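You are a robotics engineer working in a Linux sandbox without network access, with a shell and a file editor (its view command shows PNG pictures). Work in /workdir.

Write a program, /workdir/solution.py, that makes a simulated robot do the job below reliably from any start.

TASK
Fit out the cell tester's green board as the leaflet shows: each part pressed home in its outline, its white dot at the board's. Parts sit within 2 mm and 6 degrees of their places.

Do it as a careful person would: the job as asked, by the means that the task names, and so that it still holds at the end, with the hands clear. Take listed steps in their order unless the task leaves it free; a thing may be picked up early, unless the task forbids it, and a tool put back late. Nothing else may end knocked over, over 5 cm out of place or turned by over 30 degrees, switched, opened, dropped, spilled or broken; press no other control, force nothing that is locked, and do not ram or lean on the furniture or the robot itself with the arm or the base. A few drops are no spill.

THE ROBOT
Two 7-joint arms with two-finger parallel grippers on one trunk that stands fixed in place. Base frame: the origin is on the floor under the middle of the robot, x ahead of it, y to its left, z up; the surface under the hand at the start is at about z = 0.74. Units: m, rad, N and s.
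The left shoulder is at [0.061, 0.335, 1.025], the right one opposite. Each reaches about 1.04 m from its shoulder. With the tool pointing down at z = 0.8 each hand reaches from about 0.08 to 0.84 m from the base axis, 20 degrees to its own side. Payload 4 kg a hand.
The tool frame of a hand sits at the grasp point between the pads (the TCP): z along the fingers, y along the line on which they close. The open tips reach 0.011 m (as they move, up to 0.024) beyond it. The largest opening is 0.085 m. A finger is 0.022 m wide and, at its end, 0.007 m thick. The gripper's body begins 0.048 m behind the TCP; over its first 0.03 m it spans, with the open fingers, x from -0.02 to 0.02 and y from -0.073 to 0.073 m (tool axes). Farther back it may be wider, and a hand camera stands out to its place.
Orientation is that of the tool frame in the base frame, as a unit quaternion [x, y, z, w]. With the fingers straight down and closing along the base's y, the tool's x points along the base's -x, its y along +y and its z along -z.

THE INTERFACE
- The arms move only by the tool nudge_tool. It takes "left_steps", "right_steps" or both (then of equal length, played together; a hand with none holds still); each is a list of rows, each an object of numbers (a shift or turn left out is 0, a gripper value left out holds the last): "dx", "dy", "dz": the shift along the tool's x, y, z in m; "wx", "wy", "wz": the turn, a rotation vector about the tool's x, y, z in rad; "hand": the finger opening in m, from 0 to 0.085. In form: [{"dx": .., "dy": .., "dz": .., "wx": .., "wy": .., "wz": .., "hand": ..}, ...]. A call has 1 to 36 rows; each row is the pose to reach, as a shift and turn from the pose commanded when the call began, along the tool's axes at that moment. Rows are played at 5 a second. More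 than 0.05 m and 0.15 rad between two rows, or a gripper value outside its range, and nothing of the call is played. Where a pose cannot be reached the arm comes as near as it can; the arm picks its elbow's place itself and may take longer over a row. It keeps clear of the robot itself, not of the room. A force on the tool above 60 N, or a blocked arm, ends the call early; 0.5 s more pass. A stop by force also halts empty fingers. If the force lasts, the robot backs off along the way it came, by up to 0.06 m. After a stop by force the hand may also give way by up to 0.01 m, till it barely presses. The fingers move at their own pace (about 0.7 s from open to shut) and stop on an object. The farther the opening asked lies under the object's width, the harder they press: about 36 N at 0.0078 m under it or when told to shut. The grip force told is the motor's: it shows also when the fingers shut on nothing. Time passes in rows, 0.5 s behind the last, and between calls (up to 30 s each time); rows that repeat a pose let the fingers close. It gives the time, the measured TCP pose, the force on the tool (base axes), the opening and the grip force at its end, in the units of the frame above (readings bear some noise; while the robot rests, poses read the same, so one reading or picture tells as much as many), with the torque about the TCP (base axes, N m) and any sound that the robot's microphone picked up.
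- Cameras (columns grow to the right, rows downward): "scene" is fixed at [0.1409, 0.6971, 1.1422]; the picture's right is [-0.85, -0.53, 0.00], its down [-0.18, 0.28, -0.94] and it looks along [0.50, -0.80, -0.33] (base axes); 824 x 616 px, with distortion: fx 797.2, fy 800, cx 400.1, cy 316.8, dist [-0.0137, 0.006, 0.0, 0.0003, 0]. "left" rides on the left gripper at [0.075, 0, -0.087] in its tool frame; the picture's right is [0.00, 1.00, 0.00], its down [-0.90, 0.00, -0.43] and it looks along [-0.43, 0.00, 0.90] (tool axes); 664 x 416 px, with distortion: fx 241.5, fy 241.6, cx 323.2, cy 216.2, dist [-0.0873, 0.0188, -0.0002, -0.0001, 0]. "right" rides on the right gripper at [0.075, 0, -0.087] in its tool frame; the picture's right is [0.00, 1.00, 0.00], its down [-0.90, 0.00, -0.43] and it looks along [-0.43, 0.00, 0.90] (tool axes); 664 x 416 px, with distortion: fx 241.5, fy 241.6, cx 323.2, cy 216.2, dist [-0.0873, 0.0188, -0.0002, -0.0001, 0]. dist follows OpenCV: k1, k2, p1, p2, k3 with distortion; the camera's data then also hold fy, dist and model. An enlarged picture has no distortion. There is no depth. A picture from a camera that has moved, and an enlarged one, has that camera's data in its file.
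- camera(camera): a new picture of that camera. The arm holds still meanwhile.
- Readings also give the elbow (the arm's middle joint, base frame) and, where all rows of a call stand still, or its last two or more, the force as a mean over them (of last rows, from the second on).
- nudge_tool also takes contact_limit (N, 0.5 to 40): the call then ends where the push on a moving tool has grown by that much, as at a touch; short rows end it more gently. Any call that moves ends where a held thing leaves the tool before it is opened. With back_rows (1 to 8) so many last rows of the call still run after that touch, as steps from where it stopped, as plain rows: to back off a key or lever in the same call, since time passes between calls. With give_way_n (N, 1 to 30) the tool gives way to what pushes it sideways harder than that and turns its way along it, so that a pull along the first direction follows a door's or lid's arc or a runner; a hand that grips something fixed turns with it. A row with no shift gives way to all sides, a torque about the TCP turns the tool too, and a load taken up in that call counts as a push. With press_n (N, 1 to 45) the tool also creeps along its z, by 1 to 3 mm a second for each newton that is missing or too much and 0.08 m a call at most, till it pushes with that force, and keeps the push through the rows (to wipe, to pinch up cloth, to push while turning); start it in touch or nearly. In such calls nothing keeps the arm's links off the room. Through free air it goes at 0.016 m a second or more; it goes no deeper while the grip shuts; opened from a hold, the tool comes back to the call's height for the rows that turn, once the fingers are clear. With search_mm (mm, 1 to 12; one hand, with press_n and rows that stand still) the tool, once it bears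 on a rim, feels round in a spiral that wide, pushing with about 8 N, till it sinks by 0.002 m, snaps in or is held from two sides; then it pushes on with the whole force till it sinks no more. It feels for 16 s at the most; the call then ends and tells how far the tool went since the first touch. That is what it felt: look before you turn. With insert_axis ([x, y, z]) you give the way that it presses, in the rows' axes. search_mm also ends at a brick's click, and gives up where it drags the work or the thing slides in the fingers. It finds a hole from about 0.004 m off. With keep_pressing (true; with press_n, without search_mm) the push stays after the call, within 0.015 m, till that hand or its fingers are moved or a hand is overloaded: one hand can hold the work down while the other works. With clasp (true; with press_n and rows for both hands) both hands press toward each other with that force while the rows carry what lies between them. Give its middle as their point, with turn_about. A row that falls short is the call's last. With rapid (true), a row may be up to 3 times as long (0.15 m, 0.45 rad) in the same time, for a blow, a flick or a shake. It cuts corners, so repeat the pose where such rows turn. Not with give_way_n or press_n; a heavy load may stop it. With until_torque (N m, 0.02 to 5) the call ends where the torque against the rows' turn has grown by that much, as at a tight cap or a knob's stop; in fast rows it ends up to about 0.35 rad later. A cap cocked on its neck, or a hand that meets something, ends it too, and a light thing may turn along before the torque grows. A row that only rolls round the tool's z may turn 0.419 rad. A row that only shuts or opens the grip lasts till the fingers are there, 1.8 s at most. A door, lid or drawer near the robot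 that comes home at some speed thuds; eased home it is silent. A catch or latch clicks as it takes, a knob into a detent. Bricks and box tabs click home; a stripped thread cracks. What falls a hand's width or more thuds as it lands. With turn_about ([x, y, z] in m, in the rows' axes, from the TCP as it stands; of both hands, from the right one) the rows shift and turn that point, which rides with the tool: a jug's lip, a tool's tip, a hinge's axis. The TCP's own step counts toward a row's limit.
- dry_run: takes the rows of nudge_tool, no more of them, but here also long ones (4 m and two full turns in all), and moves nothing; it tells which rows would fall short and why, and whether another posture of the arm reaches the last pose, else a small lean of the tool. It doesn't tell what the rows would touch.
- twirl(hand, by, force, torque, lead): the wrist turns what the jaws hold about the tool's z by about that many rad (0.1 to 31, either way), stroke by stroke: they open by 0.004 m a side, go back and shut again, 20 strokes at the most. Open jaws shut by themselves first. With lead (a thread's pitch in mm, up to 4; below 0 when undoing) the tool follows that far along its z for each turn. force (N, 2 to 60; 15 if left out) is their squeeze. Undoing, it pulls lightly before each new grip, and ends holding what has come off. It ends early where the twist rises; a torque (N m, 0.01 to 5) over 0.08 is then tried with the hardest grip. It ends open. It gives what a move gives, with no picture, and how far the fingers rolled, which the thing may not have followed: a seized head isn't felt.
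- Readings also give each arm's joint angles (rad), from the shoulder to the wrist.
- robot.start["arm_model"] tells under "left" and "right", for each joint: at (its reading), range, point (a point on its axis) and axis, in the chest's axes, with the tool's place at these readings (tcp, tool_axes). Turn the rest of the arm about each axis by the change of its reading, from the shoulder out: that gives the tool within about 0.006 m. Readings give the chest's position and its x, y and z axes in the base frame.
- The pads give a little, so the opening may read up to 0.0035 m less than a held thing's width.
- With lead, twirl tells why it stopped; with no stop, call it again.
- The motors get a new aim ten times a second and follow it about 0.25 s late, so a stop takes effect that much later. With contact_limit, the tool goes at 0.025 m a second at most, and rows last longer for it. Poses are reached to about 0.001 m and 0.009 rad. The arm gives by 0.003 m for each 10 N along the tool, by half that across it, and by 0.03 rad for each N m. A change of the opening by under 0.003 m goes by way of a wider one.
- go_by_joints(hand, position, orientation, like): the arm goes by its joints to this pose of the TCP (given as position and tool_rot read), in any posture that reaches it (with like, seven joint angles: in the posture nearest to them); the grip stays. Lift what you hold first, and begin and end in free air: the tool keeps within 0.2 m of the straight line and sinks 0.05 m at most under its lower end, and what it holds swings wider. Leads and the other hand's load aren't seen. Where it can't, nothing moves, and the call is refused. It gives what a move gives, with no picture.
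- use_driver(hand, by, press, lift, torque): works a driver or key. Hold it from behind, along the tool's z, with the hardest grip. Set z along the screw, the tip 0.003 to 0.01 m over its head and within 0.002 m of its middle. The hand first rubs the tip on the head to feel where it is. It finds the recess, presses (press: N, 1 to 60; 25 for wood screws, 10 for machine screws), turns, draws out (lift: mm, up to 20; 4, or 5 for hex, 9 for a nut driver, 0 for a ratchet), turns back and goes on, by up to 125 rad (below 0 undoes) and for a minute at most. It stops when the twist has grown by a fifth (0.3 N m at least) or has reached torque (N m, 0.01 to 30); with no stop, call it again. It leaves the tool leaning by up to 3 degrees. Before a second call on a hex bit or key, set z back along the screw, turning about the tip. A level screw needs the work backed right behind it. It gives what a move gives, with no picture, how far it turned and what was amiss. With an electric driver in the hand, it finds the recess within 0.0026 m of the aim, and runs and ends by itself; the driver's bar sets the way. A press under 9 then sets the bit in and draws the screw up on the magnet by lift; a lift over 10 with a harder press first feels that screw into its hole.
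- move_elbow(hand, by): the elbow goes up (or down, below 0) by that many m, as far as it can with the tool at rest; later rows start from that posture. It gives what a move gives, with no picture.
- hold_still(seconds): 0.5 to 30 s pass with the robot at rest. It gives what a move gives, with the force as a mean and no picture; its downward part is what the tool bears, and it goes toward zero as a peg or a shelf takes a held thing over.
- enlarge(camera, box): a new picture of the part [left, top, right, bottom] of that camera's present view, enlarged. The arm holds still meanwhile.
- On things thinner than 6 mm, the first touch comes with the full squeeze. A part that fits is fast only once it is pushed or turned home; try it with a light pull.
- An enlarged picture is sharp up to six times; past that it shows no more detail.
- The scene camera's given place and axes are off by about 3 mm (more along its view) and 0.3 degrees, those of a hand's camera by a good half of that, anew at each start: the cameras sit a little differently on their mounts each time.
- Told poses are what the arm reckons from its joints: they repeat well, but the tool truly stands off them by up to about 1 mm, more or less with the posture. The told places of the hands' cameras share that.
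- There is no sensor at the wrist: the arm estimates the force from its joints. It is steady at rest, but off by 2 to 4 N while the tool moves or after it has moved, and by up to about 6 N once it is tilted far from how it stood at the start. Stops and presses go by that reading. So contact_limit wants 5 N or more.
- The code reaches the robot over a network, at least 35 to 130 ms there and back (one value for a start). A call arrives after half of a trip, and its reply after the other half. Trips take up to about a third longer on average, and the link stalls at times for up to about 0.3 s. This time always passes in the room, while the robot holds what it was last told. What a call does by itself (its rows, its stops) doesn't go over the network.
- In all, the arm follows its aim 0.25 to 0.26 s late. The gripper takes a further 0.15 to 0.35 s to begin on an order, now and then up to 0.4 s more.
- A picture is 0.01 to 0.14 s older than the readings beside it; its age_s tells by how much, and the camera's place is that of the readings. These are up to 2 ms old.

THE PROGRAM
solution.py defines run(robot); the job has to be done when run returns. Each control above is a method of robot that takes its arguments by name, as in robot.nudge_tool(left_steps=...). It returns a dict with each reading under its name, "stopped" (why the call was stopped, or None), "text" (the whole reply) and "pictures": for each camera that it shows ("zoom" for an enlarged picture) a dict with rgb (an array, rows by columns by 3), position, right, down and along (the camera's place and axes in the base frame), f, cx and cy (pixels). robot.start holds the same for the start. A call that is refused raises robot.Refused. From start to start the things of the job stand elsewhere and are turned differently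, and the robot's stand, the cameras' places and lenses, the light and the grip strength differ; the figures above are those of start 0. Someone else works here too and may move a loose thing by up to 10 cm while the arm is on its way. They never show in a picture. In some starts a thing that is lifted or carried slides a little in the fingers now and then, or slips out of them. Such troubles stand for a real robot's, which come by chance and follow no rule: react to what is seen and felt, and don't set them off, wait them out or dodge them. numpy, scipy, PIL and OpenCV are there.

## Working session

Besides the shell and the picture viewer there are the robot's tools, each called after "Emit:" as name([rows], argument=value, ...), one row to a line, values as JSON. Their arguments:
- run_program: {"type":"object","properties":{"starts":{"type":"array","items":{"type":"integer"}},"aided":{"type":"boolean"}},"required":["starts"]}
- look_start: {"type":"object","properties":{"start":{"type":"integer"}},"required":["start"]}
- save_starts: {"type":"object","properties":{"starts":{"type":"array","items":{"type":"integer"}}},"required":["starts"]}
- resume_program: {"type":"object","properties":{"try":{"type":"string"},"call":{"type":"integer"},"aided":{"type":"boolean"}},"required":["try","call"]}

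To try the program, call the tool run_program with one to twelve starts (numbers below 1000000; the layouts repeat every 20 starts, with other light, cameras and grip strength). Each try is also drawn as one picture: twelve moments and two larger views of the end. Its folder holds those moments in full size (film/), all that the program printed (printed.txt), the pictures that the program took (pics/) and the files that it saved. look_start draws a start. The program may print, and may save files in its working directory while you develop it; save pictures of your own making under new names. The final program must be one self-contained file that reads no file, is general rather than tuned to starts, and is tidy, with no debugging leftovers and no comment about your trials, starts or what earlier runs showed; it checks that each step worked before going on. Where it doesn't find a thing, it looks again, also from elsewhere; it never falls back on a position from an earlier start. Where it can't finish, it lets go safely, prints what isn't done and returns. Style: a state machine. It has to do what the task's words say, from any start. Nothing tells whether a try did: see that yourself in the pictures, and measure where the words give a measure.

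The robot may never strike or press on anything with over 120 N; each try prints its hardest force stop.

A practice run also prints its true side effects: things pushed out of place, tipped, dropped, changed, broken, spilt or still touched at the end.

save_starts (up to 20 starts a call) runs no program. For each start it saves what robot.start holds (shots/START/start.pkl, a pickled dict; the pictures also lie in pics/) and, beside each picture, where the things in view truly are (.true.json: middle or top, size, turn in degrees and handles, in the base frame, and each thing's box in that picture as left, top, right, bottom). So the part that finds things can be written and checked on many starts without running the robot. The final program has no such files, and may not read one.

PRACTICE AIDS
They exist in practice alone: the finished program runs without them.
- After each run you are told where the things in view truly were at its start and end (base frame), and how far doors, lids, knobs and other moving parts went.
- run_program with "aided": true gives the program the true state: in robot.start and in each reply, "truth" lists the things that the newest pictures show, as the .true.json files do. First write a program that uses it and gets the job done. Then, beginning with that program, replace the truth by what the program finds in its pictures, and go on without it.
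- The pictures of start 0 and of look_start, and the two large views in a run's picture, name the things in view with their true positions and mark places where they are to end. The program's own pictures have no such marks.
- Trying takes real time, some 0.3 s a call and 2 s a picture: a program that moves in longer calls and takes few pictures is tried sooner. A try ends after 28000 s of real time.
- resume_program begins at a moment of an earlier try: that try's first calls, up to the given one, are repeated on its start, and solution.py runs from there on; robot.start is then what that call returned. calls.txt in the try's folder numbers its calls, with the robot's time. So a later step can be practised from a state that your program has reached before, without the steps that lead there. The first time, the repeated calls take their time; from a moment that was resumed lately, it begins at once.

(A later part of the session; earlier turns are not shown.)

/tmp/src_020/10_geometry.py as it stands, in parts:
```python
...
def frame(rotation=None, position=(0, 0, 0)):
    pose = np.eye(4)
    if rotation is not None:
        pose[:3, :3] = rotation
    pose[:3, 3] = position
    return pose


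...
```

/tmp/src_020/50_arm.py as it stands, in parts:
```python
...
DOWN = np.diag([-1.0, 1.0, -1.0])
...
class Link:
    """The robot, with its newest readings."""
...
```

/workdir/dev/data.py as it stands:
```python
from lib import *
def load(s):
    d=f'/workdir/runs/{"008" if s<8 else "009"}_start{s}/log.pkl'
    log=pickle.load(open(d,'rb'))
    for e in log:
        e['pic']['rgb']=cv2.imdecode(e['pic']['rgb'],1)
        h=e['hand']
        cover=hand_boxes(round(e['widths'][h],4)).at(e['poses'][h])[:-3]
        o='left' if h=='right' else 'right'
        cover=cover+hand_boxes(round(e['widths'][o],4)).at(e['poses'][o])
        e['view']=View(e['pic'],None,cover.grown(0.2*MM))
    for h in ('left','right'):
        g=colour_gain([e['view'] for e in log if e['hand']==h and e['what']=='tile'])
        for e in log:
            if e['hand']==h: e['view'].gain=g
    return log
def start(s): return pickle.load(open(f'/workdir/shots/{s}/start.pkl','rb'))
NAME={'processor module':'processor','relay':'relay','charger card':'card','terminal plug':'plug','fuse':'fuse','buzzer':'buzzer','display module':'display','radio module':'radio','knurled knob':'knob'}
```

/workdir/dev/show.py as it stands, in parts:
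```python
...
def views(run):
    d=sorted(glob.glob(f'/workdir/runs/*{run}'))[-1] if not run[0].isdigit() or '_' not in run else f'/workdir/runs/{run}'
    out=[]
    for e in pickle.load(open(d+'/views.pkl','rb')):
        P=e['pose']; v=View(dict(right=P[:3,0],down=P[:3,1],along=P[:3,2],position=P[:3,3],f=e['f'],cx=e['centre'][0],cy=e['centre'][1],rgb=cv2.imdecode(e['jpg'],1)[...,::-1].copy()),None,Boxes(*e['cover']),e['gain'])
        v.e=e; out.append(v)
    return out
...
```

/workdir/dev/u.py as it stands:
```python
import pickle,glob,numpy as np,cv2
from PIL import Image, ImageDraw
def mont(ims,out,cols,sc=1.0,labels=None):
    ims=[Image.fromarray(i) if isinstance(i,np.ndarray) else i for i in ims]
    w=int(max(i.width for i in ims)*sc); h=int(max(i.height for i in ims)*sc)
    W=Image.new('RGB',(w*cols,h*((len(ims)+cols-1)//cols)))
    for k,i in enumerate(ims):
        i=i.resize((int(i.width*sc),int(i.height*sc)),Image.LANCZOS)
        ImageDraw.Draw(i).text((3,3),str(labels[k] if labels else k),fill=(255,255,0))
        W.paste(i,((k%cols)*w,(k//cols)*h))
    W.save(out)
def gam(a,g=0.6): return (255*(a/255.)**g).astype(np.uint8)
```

```bash
cd /workdir; sed -n 620,680p runs/022_start17/log.txt | grep -v "would fall short\|nudge" | cut -c1-200; grep -n "seen display" runs/02[0-2]_*/log.txt | cut -c1-100 | awk '{print $1,$NF}' | tr '\n' ' '; cd dev; cat show.py | head -30; python3 show.py 022_start17 151,157
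```

```text
1522.9 #1182 VERIFY display2
1528.0 #1188     v160 board [1.7 -0.5 -0.2][-0.1 -0.2 0.2] 0.85
1528.0 #1188     v159 seen display 0.7
1528.0 #1188 FINISH display2
1534.0 #1190 rss 442 cpu 194
runs/020_start0/log.txt:167: 0.2 runs/020_start0/log.txt:708:1921.3 0.5 runs/020_start1/log.txt:190: 0.1 runs/020_start1/log.txt:775:2189.1 0.4 runs/020_start15/log.txt:143: 0.3 runs/020_start15/log.txt:669:2734.9 -0.1 runs/020_start18/log.txt:198: -0.1 runs/020_start18/log.txt:705:1952.0 -0.1 runs/020_start2/log.txt:199: -0.4 runs/020_start5/log.txt:268: -0.5 runs/021_start13/log.txt:83: -0.5 runs/021_start13/log.txt:254:1101.6 -0.4 runs/021_start15/log.txt:95: 0.8 runs/021_start15/log.txt:328:1128.6 0.9 runs/021_start2/log.txt:90: 0.0 runs/021_start2/log.txt:278:1034.8 0.2 runs/021_start3/log.txt:85: 0.8 runs/021_start3/log.txt:325: 0.7 runs/021_start5/log.txt:97: 1.1 runs/021_start8/log.txt:86: -0.5 runs/021_start8/log.txt:272: -0.6 runs/022_start13/log.txt:86: 0.6 runs/022_start13/log.txt:336: 1.0 runs/022_start15/log.txt:96: 0.4 runs/022_start15/log.txt:595:1822.0 0.3 runs/022_start17/log.txt:88: -0.2 runs/022_start17/log.txt:583:1481.8 NONE runs/022_start17/log.txt:591:1490.1 NONE runs/022_start17/log.txt:622:1528.0 0.7 runs/022_start2/log.txt:87: 0.5 runs/022_start2/log.txt:461:1238.6 2.3 runs/022_start5/log.txt:99: -0.4 runs/022_start5/log.txt:471:1368.0 -0.8 runs/022_start9/log.txt:99: 0.1 runs/022_start9/log.txt:379: 0.0 """show.py run view-numbers [-n no overlay] [-c cols] [-s scale] -> v/s.png"""
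from lib import *
def views(run):
    d=sorted(glob.glob(f'/workdir/runs/*{run}'))[-1] if not run[0].isdigit() or '_' not in run else f'/workdir/runs/{run}'
    out=[]
    for e in pickle.load(open(d+'/views.pkl','rb')):
        P=e['pose']; v=View(dict(right=P[:3,0],down=P[:3,1],along=P[:3,2],position=P[:3,3],f=e['f'],cx=e['centre'][0],cy=e['centre'][1],rgb=cv2.imdecode(e['jpg'],1)[...,::-1].copy()),None,Boxes(*e['cover']),e['gain'])
        v.e=e; out.append(v)
    return out
def opt(k,d): return type(d)(sys.argv[sys.argv.index(k)+1]) if k in sys.argv else d
if __name__=='__main__':
    ims=[]; a=[x for i,x in enumerate(sys.argv[1:],1) if not x.startswith('-') and sys.argv[i-1] not in('-c','-s')]
    for run,ns in zip(a[::2],a[1::2]):
        V=views(run)
        for n in map(int,ns.split(',')):
            v=V[n]; im=draw(v,[] if '-n' in sys.argv else [(BOARD if k=='board' else TRAYS[k] if k in(0,1) else KINDS[k].shape,P) for k,P in v.e['items']],opt('-s',1.0))
            cv2.putText(im,f'{run[-8:]} v{n} {v.e["state"]}',(4,14),0,0.45,(255,255,0),1); ims.append(im)
    c=min(opt('-c',2),len(ims)); ims+=[ims[0]*0]*(-len(ims)%c); h,w=ims[0].shape[:2]
    cv2.imwrite('/workdir/v/s.png',np.vstack([np.hstack([cv2.resize(i,(w,h)) for i in ims[k:k+c]]) for k in range(0,len(ims),c)])[...,::-1])
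```

View /workdir/v/s.png

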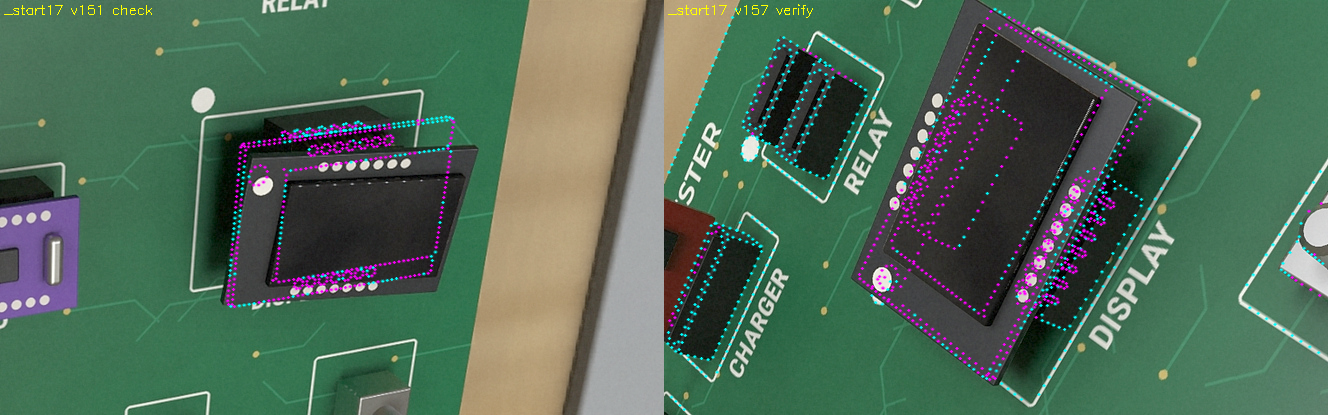

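```bash
cd /workdir/dev; cat track.py; python3 track.py 022_start17 2>&1 | grep -i "display" | head -20; cd ..; sed -n 72,90p runs/022_start17/log.txt | cut -c1-220
```

```text
"""track.py RUN key [max]: how a thing truly moved"""
import sys,pickle
def track(run,key,most=99):
    V=pickle.load(open(f'/workdir/runs/{run}/views.pkl','rb')); last=None; out=[]
    for n,v in enumerate(V):
        t=[(*[round(c*1e3) for c in x['centre']],int(x['yaw']),x['tilt']) for x in v['truth'] or [] if key in x['name']]
        if t and t!=last: out.append(f"v{n} {v['state'][:4]} "+' '.join(','.join(map(str,a)) for a in t)); last=t
    print(run,key,' | '.join(out[:most]))
if __name__=='__main__':
    for r in sys.argv[1].split(','): track(r,sys.argv[2],int(sys.argv[3]) if len(sys.argv)>3 else 99)
 292.5 #205     v41 board [0.6 -0.2 0.1][0.1 -0.0 0.1] 0.80
 298.3 #209     settle [0.4 1.2 3.3] -> [-0.3 0.3 -0.1] 0.3deg 4 calls
 298.3 #209 ENTER display2
 299.7 #210     nudge r {'contact_limit': 6.0} pos [645.3 -135.5 796.6] F [-3.0 -0.5 3.4] w 42.0  
 300.5 #211     nudge r {} pos [645.3 -135.4 796.3] F [-3.6 -0.7 4.6] w 42.0  
 301.2 #212     nudge r {} pos [645.4 -135.8 796.1] F [-3.9 -1.2 5.7] w 42.0  
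 302.0 #213     nudge r {} pos [645.4 -135.8 796.0] F [-4.3 -1.1 6.1] w 42.0  
 302.8 #214     nudge r {} pos [645.3 -135.7 795.2] F [-4.7 -1.2 6.3] w 42.0  
 303.6 #215     nudge r {} pos [645.3 -135.7 794.8] F [-4.7 -1.1 7.7] w 42.0  
 304.3 #216     nudge r {} pos [645.1 -135.7 794.4] F [-5.2 -1.8 8.4] w 42.0  
 305.1 #217     nudge r {} pos [645.3 -135.6 791.8] F [-4.6 -1.9 5.6] w 42.0  heard: snap
 306.1 #218     profile 5.3/3 5.0/5 4.8/6 4.7/6 3.9/6 3.5/8 3.1/8 0.5/6* xy [0.0 -0.1] F [-4 -2 6]
 306.1 #218 PRESS display2
 306.9 #219     release at [0.2 0.3 0.3][0.2 0.0 -0.1] F [-3.0 -0.4 -0.6]
 309.6 #221 VERIFY display2
 313.6 #226     v43 board [0.4 -0.1 0.3][0.2 0.1 0.2] 0.84
 313.6 #226     v42 seen display -0.2
 313.6 #226 APPROACH card3
 313.6 #226     plan l Seating 0.4 x0@[0 -6 5] 0.6s
```

```bash
cd /workdir/dev; python3 track.py 022_start17 display; python3 track.py 022_start17 board; cd ..;  grep -n "!!!" runs/022_start17/log.txt | cut -c1-120
```

```text
022_start17 display v0 surv 453,-237,746,-135,0 | v39 insp 453,-237,798,-135,1 | v40 alig 644,-135,783,-90,1 | v42 veri 644,-135,770,-90,1 | v48 veri 644,-135,770,-90,0 | v104 sear 644,-136,770,-90,0 | v108 insp 643,-135,773,-92,14 | v115 alig 643,-136,773,-92,13 | v117 veri 643,-136,773,-92,12 | v159 veri 644,-136,771,-91,10
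022_start17 board v0 surv 650,-70,759,-90,0 610,200,747,-90,0 | v3 surv 610,200,747,-90,0 650,-70,759,-90,0 | v5 surv 610,200,747,-90,0 610,-340,747,-90,0 | v7 surv 650,-70,759,-90,0 610,200,747,-90,0 | v10 surv 610,-340,747,-90,0 610,200,747,-90,0 | v14 surv 650,-70,759,-90,0 610,200,747,-90,0 | v16 surv 610,-340,747,-90,0 | v18 surv 610,-340,747,-90,0 650,-70,759,-90,0 | v19 surv 610,200,747,-90,0 610,-340,747,-90,0 | v20 surv 610,200,747,-90,0 650,-70,759,-90,0 | v23 surv 610,200,747,-90,0 610,-340,747,-90,0 | v25 surv 610,-340,747,-90,0 610,200,747,-90,0 | v26 surv 610,-340,747,-90,0 | v32 appr 610,200,747,-90,0 610,-340,747,-90,0 | v34 alig 650,-70,759,-90,0 610,-340,747,-90,0 | v38 appr 610,-340,747,-90,0 650,-70,759,-90,0 | v40 alig 650,-70,759,-90,0 610,-340,747,-90,0 | v44 appr 610,200,747,-90,0 650,-70,759,-90,0 | v46 alig 650,-70,759,-90,0 610,200,747,-90,0 | v50 appr 610,200,747,-90,0 650,-70,759,-90,0 | v52 sear 650,-70,759,-90,0 610,200,747,-90,0 | v59 sear 610,200,747,-90,0 650,-70,759,-90,0 | v60 appr 650,-70,759,-90,0 610,200,747,-90,0 | v73 appr 610,-340,747,-90,0 650,-70,759,-90,0 | v75 sear 650,-70,759,-90,0 | v80 sear 650,-70,759,-90,0 610,200,747,-90,0 | v95 alig 650,-70,759,-90,0 | v99 appr 610,-340,747,-90,0 | v101 sear 650,-70,759,-90,0 610,-340,747,-90,0 | v109 appr 650,-70,759,-90,0 610,200,747,-90,0 | v115 alig 650,-70,759,-90,0 | v119 shov 610,200,747,-90,0 650,-70,759,-90,0 | v124 appr 650,-70,759,-90,0 610,200,747,-90,0 | v133 sear 650,-70,759,-90,0 610,-340,747,-90,0 | v134 sear 650,-70,759,-90,0 610,200,747,-90,0 | v141 insp 610,-340,747,-90,0 | v142 insp 650,-70,759,-90,0 610,200,747,-90,0 | v157 veri 650,-70,759,-90,0 610,-340,747,-90,0
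130: 409.8 #305 !!! Trouble DROPPED
226: 676.3 #500 !!! Trouble DROPPED
247: 726.3 #538 !!! Trouble the right arm was held up on its way
291: 828.6 #612 !!! Trouble the left arm was held up on its way
346: 979.0 #731 !!! Trouble DROPPED
522:1401.7 #1056 !!! Refused it found no way there; nothing moved
535:1417.7 #1073 !!! Trouble the left arm was held up on its way
540:1422.1 #1078 !!! Trouble the left arm was held up on its way
```

```bash
cd /workdir; sed -n 346,385p runs/022_start17/log.txt | cut -c1-200; cd dev; python3 show.py 022_start17 106,107,108,159
```

```text
 979.0 #731 !!! Trouble DROPPED
 979.0 #731 RECOVER card6
 982.6 #735 SEARCH card6
 989.6 #743     v102 sight card ev 390 e 0.79 c 0.97 at [680.7 -125.8 770.0] tilt 82 1.2s
 989.6 #743 APPROACH card6
 989.6 #743     plan r Shove 11.8 push@[-0 -84 0] 0.8s
 989.6 #743 SHOVE card6
 994.9 #747     v103 sight card ev 318 e 0.78 c 0.97 at [680.7 -125.7 770.1] tilt 82 0.9s
 994.9 #747     now True [680.6 -125.7 769.8] tilt 82 0.79
 998.3 #749     settle [-0.2 0.6 -0.4] -> [-0.1 0.6 -0.2] 0.2deg 1 calls
1000.8 #750     nudge r {'contact_limit': 6.0} pos [674.6 -98.1 790.1] F [-1.3 0.8 -1.4] w 0.0  
1001.9 #751     settle [-0.0 -0.0 0.4] -> [0.1 -0.0 0.4] 0.2deg 1 calls
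1008.1 #752     nudge r {'contact_limit': 6.0} pos [674.5 -182.6 789.9] F [-0.7 -0.6 0.6] w 0.0  
1009.9 #753 SEARCH card6
1017.0 #761     v105 sight card ev 371 e 0.86 c 0.89 at [672.7 -153.9 763.2] tilt 96 1.0s
1017.0 #761 APPROACH card6
1017.0 #761     plan r Carry 15.0 r96@[-0 3 8] 1.0s
1028.7 #767     v106 sight card ev 331 e 0.78 c 0.96 at [672.2 -153.7 764.8] tilt 91 1.0s
1028.7 #767     now True [671.9 -153.7 765.6] tilt 91 0.86
1028.7 #767     plan r Carry 14.8 r91@[0 2 8] 0.9s
1032.4 #770     v107 sight card ev 358 e 0.79 c 0.96 at [672.4 -153.8 765.1] tilt 91 1.2s
1032.4 #770     now True [672.1 -153.8 765.7] tilt 91 0.86
1032.4 #770 PICK card6
1036.8 #773     settle [0.1 -0.2 -0.5] -> [0.2 -0.0 -0.3] 0.2deg 2 calls
1038.6 #774     nudge r {'contact_limit': 9.0} pos [671.7 -153.8 786.9] F [-2.9 -1.7 -0.8] w 41.6  
1040.7 #776     settle [-0.3 0.2 -0.6] -> [-0.2 0.3 0.2] 0.2deg 2 calls
1042.5 #777     nudge r {'contact_limit': 6.0} pos [672.1 -153.6 784.5] F [-1.9 -1.3 2.7] w 42.0  
1046.6 #780 INSPECT card6
1048.7 #783     v108 hold d [-0.0 0.2 0.2] [-0.2 0.3 -0.0] e 0.77 c 0.86  
1048.7 #783     plan none 0.0s
1048.7 #783 PUT_ASIDE card6
1048.7 #783 SET_DOWN card6
1055.5 #788     nudge r {'contact_limit': 6.0} pos [516.8 -9.5 772.5] F [-1.7 -1.0 0.0] w 28.0  
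1058.6 #789     nudge r {'contact_limit': 6.0} pos [517.4 -9.2 764.0] F [-3.0 -0.3 1.4] w 28.0 TOUCH 
1059.7 #790     release at [-0.9 1.9 -0.4][-0.1 0.1 -0.1] F [-3.0 -0.3 1.3]
1062.6 #792 APPROACH card6
1062.6 #792     plan r Handover 10.5 x90@[0 2 1] > x15@[0 4 18] 1.2s
1070.0 #797     v109 sight card ev 387 e 0.81 c 0.96 at [517.1 -8.6 743.6] tilt 91 0.8s
1070.0 #797     now True [517.1 -8.4 744.1] tilt 91 0.80
1070.0 #797     plan r Handover 13.7 x90@[0 2 1] > x15@[0 4 18] 1.1s
```

View /workdir/v/s.png

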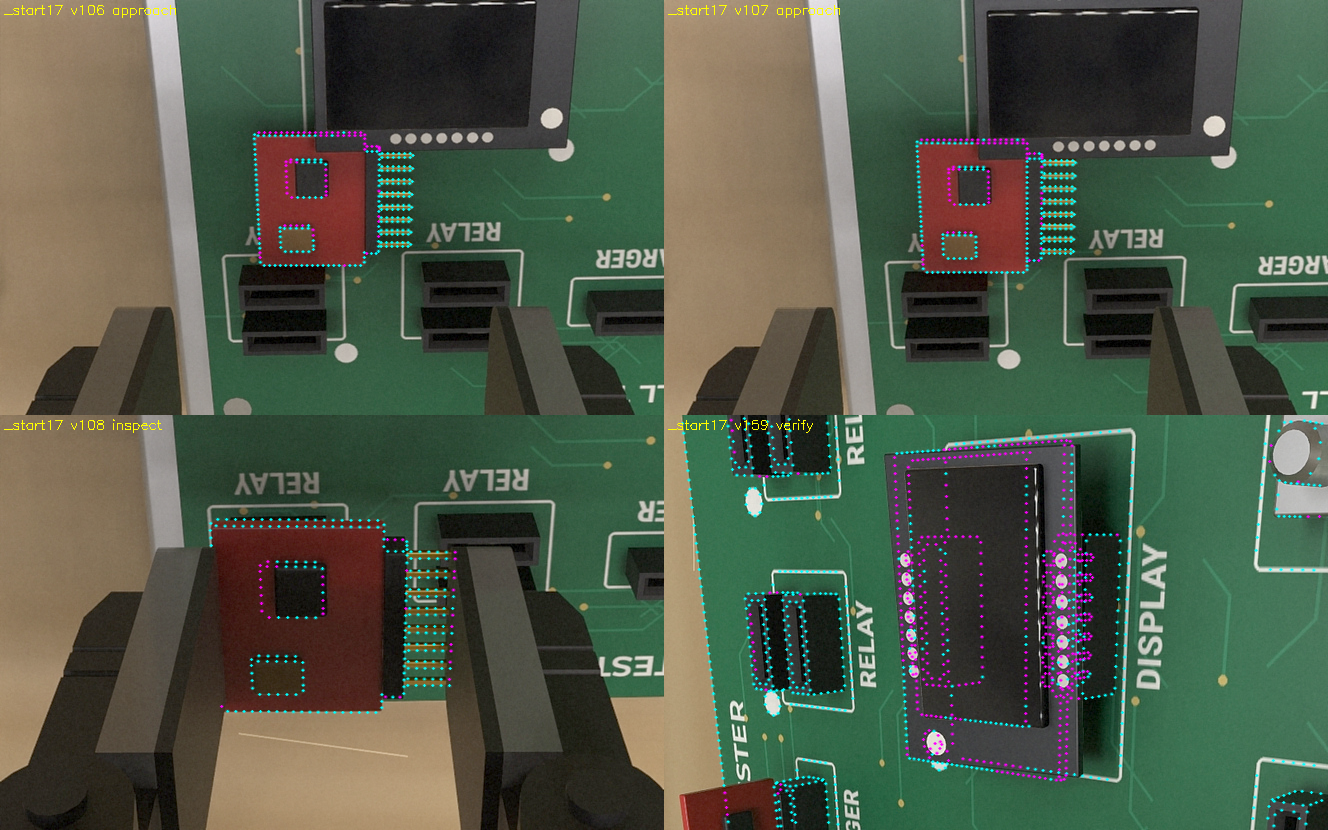

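```bash
cd /workdir/dev; cat lib.py | head -40; cat t8.py; cat > t10.py <<'E'
from lib import *
import pickle
st=pickle.load(open('/workdir/shots/0/start.pkl','rb'))
class R: start=st
L=Link(R)
a=L.arms[0]; print(a.shoulder,a.upper,a.lower,a.wrist, st['arm_model']['left']['range'])
def q2(a,P):
    line=P[:3,3]-a.wrist*P[:3,2]-a.shoulder; s=np.linalg.norm(line)
    return math.pi/2-math.asin(line[2]/s)-math.acos((a.upper**2+s*s-a.lower**2)/(2*a.upper*s)),s
print(q2(a,a.pose),st['left_joint angles'])
for p in [(0.34,0.54,0.97),(0.4,0.56,0.95),(0.42,0.56,0.93),(0.44,0.54,0.93),(0.45,0.335,0.95),(0.4,0.335,0.82),(0.5,0.33,0.95)]:
    print(p,np.round(q2(a,frame(DOWN,p)),2))
E
python3 t10.py; grep -h "dry-run short" ../runs/0{19,20,21,22}*/log.txt | awk -F'[][]' '{print $6}' | awk -F, '{printf "%.1f %.1f %.1f\n",$1,$2,$3}' | sort | uniq -c | sort -rn | head -30
```

```text
import glob,sys,pickle,os
_d=os.path.dirname(os.path.dirname(os.path.abspath(__file__)))
for _f in sorted(glob.glob(_d+'/src/*.py')): exec(compile(open(_f).read(),_f,'exec'))
from u import mont,gam
np.set_printoptions(precision=2,suppress=True,linewidth=160)
def draw(view,items,sc=1,crop=None,g=0.7):
    im=cv2.resize(gam(view.rgb,g),None,fx=sc,fy=sc,interpolation=cv2.INTER_CUBIC)
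    allp=[]
    for shape,pose in items:
        rows,pts,d,off,cl=match_edges(shape,pose,view,0.5*MM)
        if not len(rows): continue
        px=view.project(pts)[0]; allp.append(px)
        for p,o,c in zip(px,off,cl):
            ok=c>0.3 and abs(o)<0.25*MM
            cv2.circle(im,tuple(int(round(((x+.5)*sc-.5)*16)) for x in p),14,(0,255,255) if ok else (255,0,255),-1,cv2.LINE_AA,4)
    if crop and allp:
        a=np.vstack(allp); c=((a.min(0)+a.max(0))/2*sc).astype(int)
        im=cv2.getRectSubPix(im,crop,tuple(map(float,c)))
    return im
def dimfit(build,par,groups,fixed=(),reaches=(1.5,1,.6,.4,.4,.3),view_hold=None,sig=1.0):
    """groups: list of [pose, views]; fits the named dimensions together with the poses"""
    names=[k for k in par if k not in fixed]; par=dict(par)
    for reach in reaches:
        sh=build(par); ds=[]
        for k in names:
            s2=build({**par,k:par[k]+1e-4})
            ds.append(s2 if s2.edges.shape==sh.edges.shape else sh)
        H=np.eye(len(names))/sig**2; g=np.zeros(len(names)); st=[]
        for G in groups:
            G[0]=fit(sh,G[0],G[1],(reach,reach),hold=FREE if len(G)<3 else G[2],prior=None if len(G)<4 else G[3])
            Js=[];Ps=[];es=[];ws=[]
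            for v in G[1]:
                rows,pts,d,off,cl=match_edges(sh,G[0],v,reach*MM)
                if not len(rows): continue
                dl=d@G[0][:3,:3]
                r0,p0,ac,rim=sh.outline(apply(inverse(G[0]),v.eye)); ix=np.searchsorted(r0,rows)
                o=np.where(rim[ix,None],ac[ix],unit(sh.edges[rows,6:9]+sh.edges[rows,9:12]))
                Js.append(np.stack([(((s2.edges[rows,:3]-sh.edges[rows,:3])+o*(s2.edges[rows,12:13]-sh.edges[rows,12:13]))*dl).sum(1)/1e-4 for s2 in ds],1))
                Ps.append(np.hstack([d,np.cross(pts-G[0][:3,3],d)])); es.append(off); ws.append(cl/(1+(off/(.3*reach*MM))**2)/EDGE_SPREAD**2)
            if not Js: continue
from data import *
import time
class R:
    def __init__(s,st): s.start=st
D={**pickle.load(open('v/w0.pkl','rb')),**pickle.load(open('v/w10.pkl','rb'))}
def build(s):
    b,tr,lp,lh,parts=D[s]; W=World(b); W.trays=[(TRAYS[i],p) for i,p in tr]; W.leaflet=Boxes(lp,lh); W.parts=[Part(KINDS[n],P) for n,P in parts]
    W.trays=[(t,frame(levelled(p[:3,:3]),(*p[:2,3],W.level+TRAY_HEIGHT))) for t,p in W.trays]
    for p in W.parts: p.pose=W.rested(p.kind,p.pose,p.middle+0.22*EZ)
    return W,Link(R(start(s)))
def desc(g,k):
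    T=g.poses[0]; ax='x' if abs(T[0,1])>0.9 else 'y' if abs(T[1,1])>0.9 else 'r'
    return f'{ax}{np.degrees(np.arccos(-T[2,2])):.0f}'
def chain(W,L,part,slot):
    o=''; slot.rests=0
    for k in range(4):
        t=time.time(); cl=part.pose[2,:3] if abs(part.pose[2,2])<0.99 else EX
        p=Planner(W,L,part,slot,cl).from_table(); star=''
        if isinstance(p.way,Shove): return o+f' shove{p.cost:.1f} {p.way.stroke*1e3} h{(apply(p.way.start,tip_reach(0)*EZ)[2]-W.level)*1e3:.1f} {time.time()-t:.1f}s',1,0
        if not np.isfinite(p.cost): o+=' FAIL'; break
        o+=f' {p.arm.name[0]}{type(p.way).__name__[0]}{p.cost:.1f}{star}'+desc(p.grasp,part.kind)
        if isinstance(p.way,Handover): o+='>'+desc(p.way.grasp,part.kind)
        if time.time()-t>6: o+=f'({time.time()-t:.0f}s)'
        if not isinstance(p.way,Resting): break
        part.pose=p.way.pose; slot.rests+=1
    return o,k,p.cost
if __name__=='__main__':
  print({k:len(all_grasps(v)) for k,v in KINDS.items()})
  for s in map(int,sys.argv[1].split(',')):
    W,L=build(s); out=[]; t0=time.time()
    for slot in W.slots:
        c=W.loose(slot.kind)
        if not c: out.append(slot.kind.name+' none'); continue
        part=max(c,key=lambda p:p.pose[1,3])
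        o,k,c=chain(W,L,part,slot)
        part.pose=W.seats(slot)[0]; part.seated=True; slot.part=part
        if k or c>4 or '-a' in sys.argv: out.append(slot.kind.name[:4]+o)
    print(s,f'{time.time()-t0:.0f}s',' | '.join(out),flush=True)
[0.06 0.33 1.02] 0.4207191581090645 0.3144563721726752 0.30950008077543373 [[-3.05433, 3.05433], [-2.19911, 2.19911], [-3.05433, 3.05433], [0.03491, 2.53073], [-3.05433, 3.05433], [-2.04204, 2.04204], [-3.05433, 3.05433]]
(0.35049784717405164, np.float64(0.5583516005359002)) [0.239, 0.387, -0.436, 1.422, 0.164, 1.367, 2.461]
(0.34, 0.54, 0.97) [0.19 0.43]
(0.4, 0.56, 0.95) [0.34 0.47]
(0.42, 0.56, 0.93) [0.4  0.48]
(0.44, 0.54, 0.93) [0.42 0.48]
(0.45, 0.335, 0.95) [0.3  0.46]
(0.4, 0.335, 0.82) [0.45 0.36]
(0.5, 0.33, 0.95) [0.4 0.5]
      5 3.1 -1.2 1.6
      5 2.8 -1.0 2.4
      3 2.0 -0.2 2.6
      2 1.0 0.8 -0.1
```

```bash
cd /workdir; grep -n "!!!" runs/022_start15/log.txt | cut -c1-100; awk '$1>=560 && $1<=900' runs/022_start15/log.txt | grep -v "settle\|tray" | cut -c1-150 | head -120
```

```text
137: 403.9 #299 !!! Trouble DROPPED
154: 449.7 #337 !!! Trouble the card did not come up
168: 486.0 #366 !!! Trouble the card was not gripped
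177: 512.7 #384 !!! Trouble the card was not gripped
186: 533.1 #398 !!! Trouble the card was not gripped
195: 559.5 #415 !!! Trouble the card was not gripped
204: 587.7 #435 !!! Trouble the card was not gripped
213: 611.6 #451 !!! Trouble the card was not gripped
228: 671.7 #490 !!! Trouble the board is not where it was
290: 825.1 #603 !!! Trouble DROPPED
293: 847.4 #621 !!! Trouble there is no place to look from
305: 880.0 #642 !!! Trouble the card was not gripped
326: 919.2 #675 !!! Trouble the card was not gripped
341: 974.7 #706 !!! Trouble the card is seen differently each time
356:1040.5 #741 !!! Trouble the card is seen differently each time
371:1109.4 #779 !!! Trouble the card is seen differently each time
386:1173.5 #812 !!! Trouble the card is seen differently each time
482:1535.7 #1071 !!! Trouble DROPPED
545:1701.6 #1197 !!! Trouble DROPPED
 564.2 #420 APPROACH card4
 564.2 #420     plan r Handover 21.0 x90@[0 2 24] > y0@[0 0 6] 1.1s
 576.9 #427     v60 sight card ev 360 e 0.74 c 0.97 at [625.2 -42.3 763.8] tilt 88 0.9s
 576.9 #427     now True [625.0 -42.0 764.2] tilt 89 0.83
 576.9 #427 PICK card4
 584.1 #432     nudge r {'contact_limit': 9.0} pos [616.1 -29.8 792.0] F [2.1 3.4 0.5] w 32.6 TOUCH 
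 587.7 #435 !!! Trouble the card was not gripped
 587.7 #435 RECOVER card4
 591.3 #439 APPROACH card4
 591.3 #439     plan l Handover 20.5 x90@[0 2 24] > y0@[0 0 8] 1.1s
 604.2 #446     v61 sight card ev 399 e 0.81 c 0.96 at [624.9 -42.3 764.0] tilt 91 0.9s
 604.2 #446     now True [625.0 -42.4 764.2] tilt 91 0.83
 604.2 #446 PICK card4
 609.6 #449     nudge l {'contact_limit': 9.0} pos [615.4 -29.2 793.3] F [-2.0 0.5 2.8] w 33.7 TOUCH 
 611.6 #451 !!! Trouble the card was not gripped
 611.6 #451 RECOVER card4
 616.3 #456 APPROACH card4
 616.3 #456     plan r Seating 2.7 x15@[0 -4 18] 0.5s
 629.4 #463     v62 sight card ev 291 e 0.81 c 0.96 at [560.4 -273.7 763.4] tilt 1 0.5s
 629.4 #463     now True [559.8 -273.7 762.5] tilt 2 0.82
 629.4 #463 PICK card4
 634.9 #467     nudge r {'contact_limit': 9.0} pos [560.6 -273.9 795.4] F [-0.2 1.8 0.8] w 40.0  
 640.9 #472 INSPECT card4
 643.0 #475     v63 hold d [-0.0 0.2 -0.1] [-0.6 0.2 0.3] e 0.70 c 0.96  
 643.0 #475     plan r Seating 3.1 x15@[-0 -3 18] 0.3s
 643.0 #475 ALIGN card4
 653.3 #481     v64 hold d [-0.0 0.0 -0.0] [-0.2 -0.3 -0.1] e 0.72 c 0.90  
 671.7 #490 !!! Trouble the board is not where it was
 671.7 #490 RECOVER card4
 679.4 #493 PUT_ASIDE card4
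 679.4 #493 SET_DOWN card4
 691.0 #499     nudge r {'contact_limit': 6.0} pos [458.1 -24.3 791.5] F [-0.4 1.8 0.8] w 25.9  
 693.7 #500     nudge r {'contact_limit': 6.0} pos [458.3 -24.1 786.2] F [1.0 0.5 2.0] w 25.9 TOUCH 
 694.8 #501     release at [-0.2 0.4 -0.0][-0.0 0.0 -0.0] F [1.0 0.9 1.3]
 697.9 #503 APPROACH card4
 697.9 #503     plan r Seating 1.9 x15@[0 -4 18] 0.7s
 701.4 #507     v67 sight card ev 395 e 0.83 c 0.96 at [458.2 -24.5 743.2] tilt 91 0.9s
 701.4 #507     now True [457.6 -24.5 741.8] tilt 91 0.83
 701.4 #507     plan r Handover 14.3 x90@[0 -2 1] > x15@[0 -4 18] 1.0s
 706.3 #511     v68 sight card ev 389 e 0.81 c 0.95 at [458.2 -24.5 743.2] tilt 91 1.0s
 706.3 #511     now True [457.5 -24.5 741.9] tilt 91 0.83
 706.3 #511 PICK card4
 712.1 #515     nudge r {'contact_limit': 9.0} pos [464.2 -24.7 763.8] F [-0.4 1.2 0.1] w 40.0  
 716.3 #518     nudge r {'contact_limit': 6.0} pos [464.7 -24.3 762.7] F [0.1 1.0 1.7] w 40.3 TOUCH 
 722.1 #523 INSPECT card4
 724.2 #526     v69 hold d [0.1 -0.0 -0.0] [-0.3 -0.1 -0.3] e 0.76 c 0.83  
 724.2 #526     plan r Handover 9.7 x90@[0 -2 1] > x15@[0 -4 18] 0.4s
 724.2 #526 HAND_OVER card4
 732.0 #531     v70 hold d [-0.0 0.0 0.1] [0.2 0.1 0.4] e 0.77 c 0.29  
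 745.3 #541     nudge l {'contact_limit': 9.0} pos [483.6 23.3 831.7] F [-1.3 -0.9 2.6] w 37.7  
 750.8 #545 INSPECT card4
 751.9 #547     v72 hold d [-0.2 -0.0 0.2] [0.1 0.1 0.5] e 0.77 c 0.97  
 751.9 #547     plan l Seating 2.5 x15@[0 -4 18] 0.0s
 751.9 #547 ALIGN card4
 764.0 #554     v73 hold d [0.1 0.0 0.0] [-0.2 -0.3 -0.5] e 0.71 c 0.86  
 764.0 #555     v74 board [-0.0 -0.1 0.8][-0.3 -0.1 -0.1] 0.82
 768.1 #558 ENTER card4
 769.5 #559     nudge l {'contact_limit': 6.0} pos [641.6 -11.7 816.1] F [-0.4 -0.1 4.3] w 25.9  
 770.2 #560     nudge l {} pos [641.6 -11.8 815.8] F [-0.7 0.8 5.0] w 25.9  
 771.0 #561     nudge l {} pos [641.8 -11.7 815.0] F [-0.6 1.5 6.1] w 25.9  
 771.7 #562     nudge l {} pos [641.8 -11.7 814.8] F [-1.3 1.8 6.8] w 25.9  
 772.5 #563     nudge l {} pos [641.9 -11.7 814.5] F [-2.4 1.0 7.9] w 25.9  
 773.2 #564     nudge l {} pos [641.9 -11.7 814.3] F [-2.7 0.8 8.7] w 25.9  
 774.0 #565     nudge l {} pos [642.2 -11.9 813.8] F [-2.8 0.5 8.3] w 25.9  
 774.7 #566     nudge l {} pos [642.1 -12.0 811.1] F [-3.7 0.7 7.9] w 25.9  heard: snap
 775.8 #567     profile 5.1/4 4.8/5 4.0/6 3.8/7 3.5/8 3.3/9 2.8/8 0.1/8* xy [0.6 -0.3] F [-4 1 8]
 775.8 #567 PRESS card4
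 776.5 #568     release at [-0.6 -0.6 0.6][0.3 0.0 -0.2] F [-1.6 -0.8 3.4]
 779.3 #570 VERIFY card4
 782.4 #575     v76 board [0.2 -0.3 1.0][-0.3 -0.1 -0.1] 0.84
 782.4 #575     v75 seen card 0.6
 782.4 #575 APPROACH card5
 782.4 #575     plan r Seating 2.7 x15@[0 -4 18] 0.6s
 796.5 #582     v77 sight card ev 270 e 0.76 c 0.97 at [560.4 -347.8 763.6] tilt 0 0.6s
 796.5 #582     now True [559.8 -347.8 762.9] tilt 0 0.75
 796.5 #582 PICK card5
 801.0 #585     nudge r {'contact_limit': 9.0} pos [561.6 -348.5 795.2] F [-0.9 1.3 -0.7] w 40.0  
 803.9 #588     nudge r {'contact_limit': 9.0} pos [562.4 -347.4 797.4] F [-0.5 1.7 -1.6] w 40.0  
 805.7 #590     nudge r {'contact_limit': 9.0} pos [561.5 -347.9 796.1] F [0.6 2.6 0.5] w 40.0  
 810.6 #594 INSPECT card5
 812.7 #597     v78 hold d [-0.3 0.2 -0.2] [-0.7 0.2 0.1] e 0.78 c 0.94  
 812.7 #597     plan r Seating 3.3 x15@[-0 -4 18] 0.4s
 825.1 #603 !!! Trouble DROPPED
 825.1 #603 RECOVER card5
 829.5 #607 SEARCH card5
 847.4 #621 !!! Trouble there is no place to look from
 847.4 #621 RECOVER card5
 850.8 #624 APPROACH card5
 850.8 #624     plan l Carry 9.8 r91@[2 2 8] 2.4s
 867.5 #634     v82 sight card ev 334 e 0.73 c 0.92 at [626.6 -37.2 767.7] tilt 90 1.3s
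 867.5 #634     now True [624.7 -37.2 763.6] tilt 90 0.73
 867.5 #634     plan l Carry 14.2 r90@[-2 2 8] 0.9s
 872.0 #637     v83 sight card ev 350 e 0.75 c 0.93 at [626.4 -36.9 767.1] tilt 91 1.2s
 872.0 #637     now True [624.8 -36.6 763.8] tilt 91 0.73
 872.0 #637 PICK card5
 877.9 #640     nudge l {'contact_limit': 9.0} pos [626.2 -39.0 790.6] F [-0.6 -1.1 3.1] w 47.4 TOUCH 
 880.0 #642 !!! Trouble the card was not gripped
 880.0 #642 RECOVER card5
 884.7 #647 APPROACH card5
 884.7 #647     plan l Handover 22.0 x90@[0 2 27] > y0@[0 0 10] 0.7s
 889.7 #651     v84 sight card ev 350 e 0.69 c 0.96 at [626.6 -37.2 768.3] tilt 91 1.7s
 889.7 #651     now True [625.5 -38.2 763.6] tilt 91 0.73
 889.7 #651     plan l Handover 21.6 x90@[0 2 24] > y0@[0 0 8] 0.7s
 894.0 #654     v85 sight card ev 347 e 0.68 c 0.96 at [626.7 -37.0 768.3] tilt 91 1.7s
 894.0 #654     now True [625.6 -38.1 763.5] tilt 90 0.73
 894.0 #654 PICK card5
```

```bash
cd /workdir; awk '$1>=403 && $1<=490' runs/022_start15/log.txt | grep -v "settle\|tray" | cut -c1-150; cd dev; python3 track.py 022_start15 "green" ; python3 - <<'E'
import pickle
V=pickle.load(open('/workdir/runs/022_start15/views.pkl','rb'))
for n in (56,61,83):
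    print(n,[(t['name'],[round(c*1e3) for c in t['centre']],t['yaw'],t['tilt']) for t in V[n]['truth']])
E
python3 show.py 022_start15 56,61,64,83
```

```text
 403.9 #299 !!! Trouble DROPPED
 403.9 #299 RECOVER card4
 407.7 #303 SEARCH card4
 415.6 #312     v51 sight card ev 398 e 0.84 c 0.97 at [598.2 -32.6 770.4] tilt 117 2.1s
 415.6 #312 APPROACH card4
 415.6 #312     plan l Carry 17.6 r117@[-2 6 11] 0.6s
 424.9 #316     v52 sight card ev 296 e 0.71 c 0.93 at [598.6 -32.7 770.1] tilt 118 1.2s
 424.9 #316     now True [598.5 -32.4 769.5] tilt 118 0.84
 424.9 #316 PICK card4
 431.8 #321     nudge l {'contact_limit': 9.0} pos [598.1 -33.5 785.5] F [-0.8 1.9 -0.3] w 47.4  
 434.6 #324     nudge l {'contact_limit': 9.0} pos [598.4 -35.1 785.8] F [-1.4 1.2 -0.6] w 47.4  
 437.6 #327     nudge l {'contact_limit': 9.0} pos [598.2 -33.9 785.8] F [-1.3 0.3 -0.6] w 47.4  
 440.5 #330     nudge l {'contact_limit': 9.0} pos [597.3 -34.4 785.4] F [-0.8 -0.6 -1.5] w 47.4  
 443.3 #332     nudge l {'contact_limit': 6.0} pos [597.9 -34.2 783.8] F [-2.6 -0.1 3.2] w 47.4  
 447.5 #335     nudge l {} pos [600.8 -35.3 828.8] F [-1.5 -0.1 -0.4] w 0.0 stopped in row 3 (left hand): the held thing left the tool; the commanded 
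 449.7 #337 !!! Trouble the card did not come up
 449.7 #337 RECOVER card4
 452.5 #340 SEARCH card4
 459.7 #348     v54 sight card ev 361 e 0.83 c 0.88 at [625.2 -42.2 763.1] tilt 93 1.1s
 459.7 #348 APPROACH card4
 459.7 #348     plan l Carry 14.0 r93@[2 3 8] 1.0s
 467.0 #352     v55 sight card ev 368 e 0.76 c 0.95 at [625.1 -42.0 763.8] tilt 90 1.1s
 467.0 #352     now True [625.2 -42.0 764.1] tilt 90 0.83
 467.0 #352     plan l Handover 18.4 x90@[0 2 24] > y0@[0 0 8] 1.1s
 474.5 #357     v56 sight card ev 386 e 0.78 c 0.96 at [624.8 -42.4 764.0] tilt 91 1.1s
 474.5 #357     now True [624.9 -42.4 764.1] tilt 91 0.83
 474.5 #357 PICK card4
 483.0 #363     nudge l {'contact_limit': 9.0} pos [614.7 -29.1 793.6] F [-0.8 1.4 2.5] w 35.5 TOUCH 
 486.0 #366 !!! Trouble the card was not gripped
 486.0 #366 RECOVER card4
022_start15 green v0 surv 600,-70,759,-90,0 | v53 sear 599,-64,759,-89,0
56 [('processor module', [387, 137, 747], 106.0, 0), ('relay', [586, 306, 757], -36.0, 0), ('charger card', [625, -42, 764], 39.0, 90), ('charger card', [643, 26, 778], -89.0, 1), ('terminal plug', [709, 138, 746], 157.0, 90), ('fuse', [547, 181, 748], -91.0, 86), ('buzzer', [581, 217, 754], 70.0, 0), ('display module', [594, -130, 770], -89.0, 1), ('radio module', [593, -64, 770], -89.0, 3), ('relay', [553, -479, 751], -71.0, 0), ('charger card', [560, -274, 763], -90.0, 0), ('charger card', [560, -348, 763], -90.0, 0), ('terminal plug', [455, -102, 746], 157.0, 90), ('knurled knob', [441, -362, 748], 43.0, 0), ('green main board', [599, -64, 759], -89.0, 0), ('cell tester leaflet', [848, -39, 873], -91.0, 0)]
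61 [('processor module', [387, 137, 747], 106.0, 0), ('relay', [586, 306, 757], -36.0, 0), ('charger card', [625, -42, 764], 39.0, 90), ('charger card', [643, 26, 778], -89.0, 0), ('terminal plug', [709, 138, 746], 157.0, 90), ('fuse', [547, 181, 748], -91.0, 86), ('buzzer', [581, 217, 754], 70.0, 0), ('display module', [594, -130, 770], -89.0, 1), ('radio module', [593, -65, 770], -88.0, 6), ('relay', [553, -479, 751], -71.0, 0), ('charger card', [560, -274, 763], -90.0, 0), ('charger card', [560, -348, 763], -90.0, 0), ('terminal plug', [455, -102, 746], 157.0, 90), ('knurled knob', [441, -362, 748], 43.0, 0), ('green main board', [599, -64, 759], -89.0, 0), ('cell tester leaflet', [848, -39, 873], -91.0, 0)]
83 [('processor module', [387, 137, 747], 106.0, 0), ('relay', [586, 306, 757], -36.0, 0), ('charger card', [624, -43, 764], 41.0, 90), ('charger card', [643, 26, 778], -89.0, 0), ('terminal plug', [709, 138, 746], 157.0, 90), ('fuse', [547, 181, 748], -91.0, 86), ('buzzer', [581, 217, 754], 70.0, 0), ('display module', [594, -130, 770], -89.0, 1), ('radio module', [593, -65, 770], -88.0, 4), ('relay', [553, -479, 751], -71.0, 0), ('charger card', [644, -12, 778], 91.0, 1), ('charger card', [627, -37, 768], 135.0, 90), ('terminal plug', [455, -102, 746], 157.0, 90), ('knurled knob', [441, -362, 748], 43.0, 0), ('green main board', [599, -64, 759], -89.0, 0), ('cell tester leaflet', [848, -39, 873], -91.0, 0)]
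```

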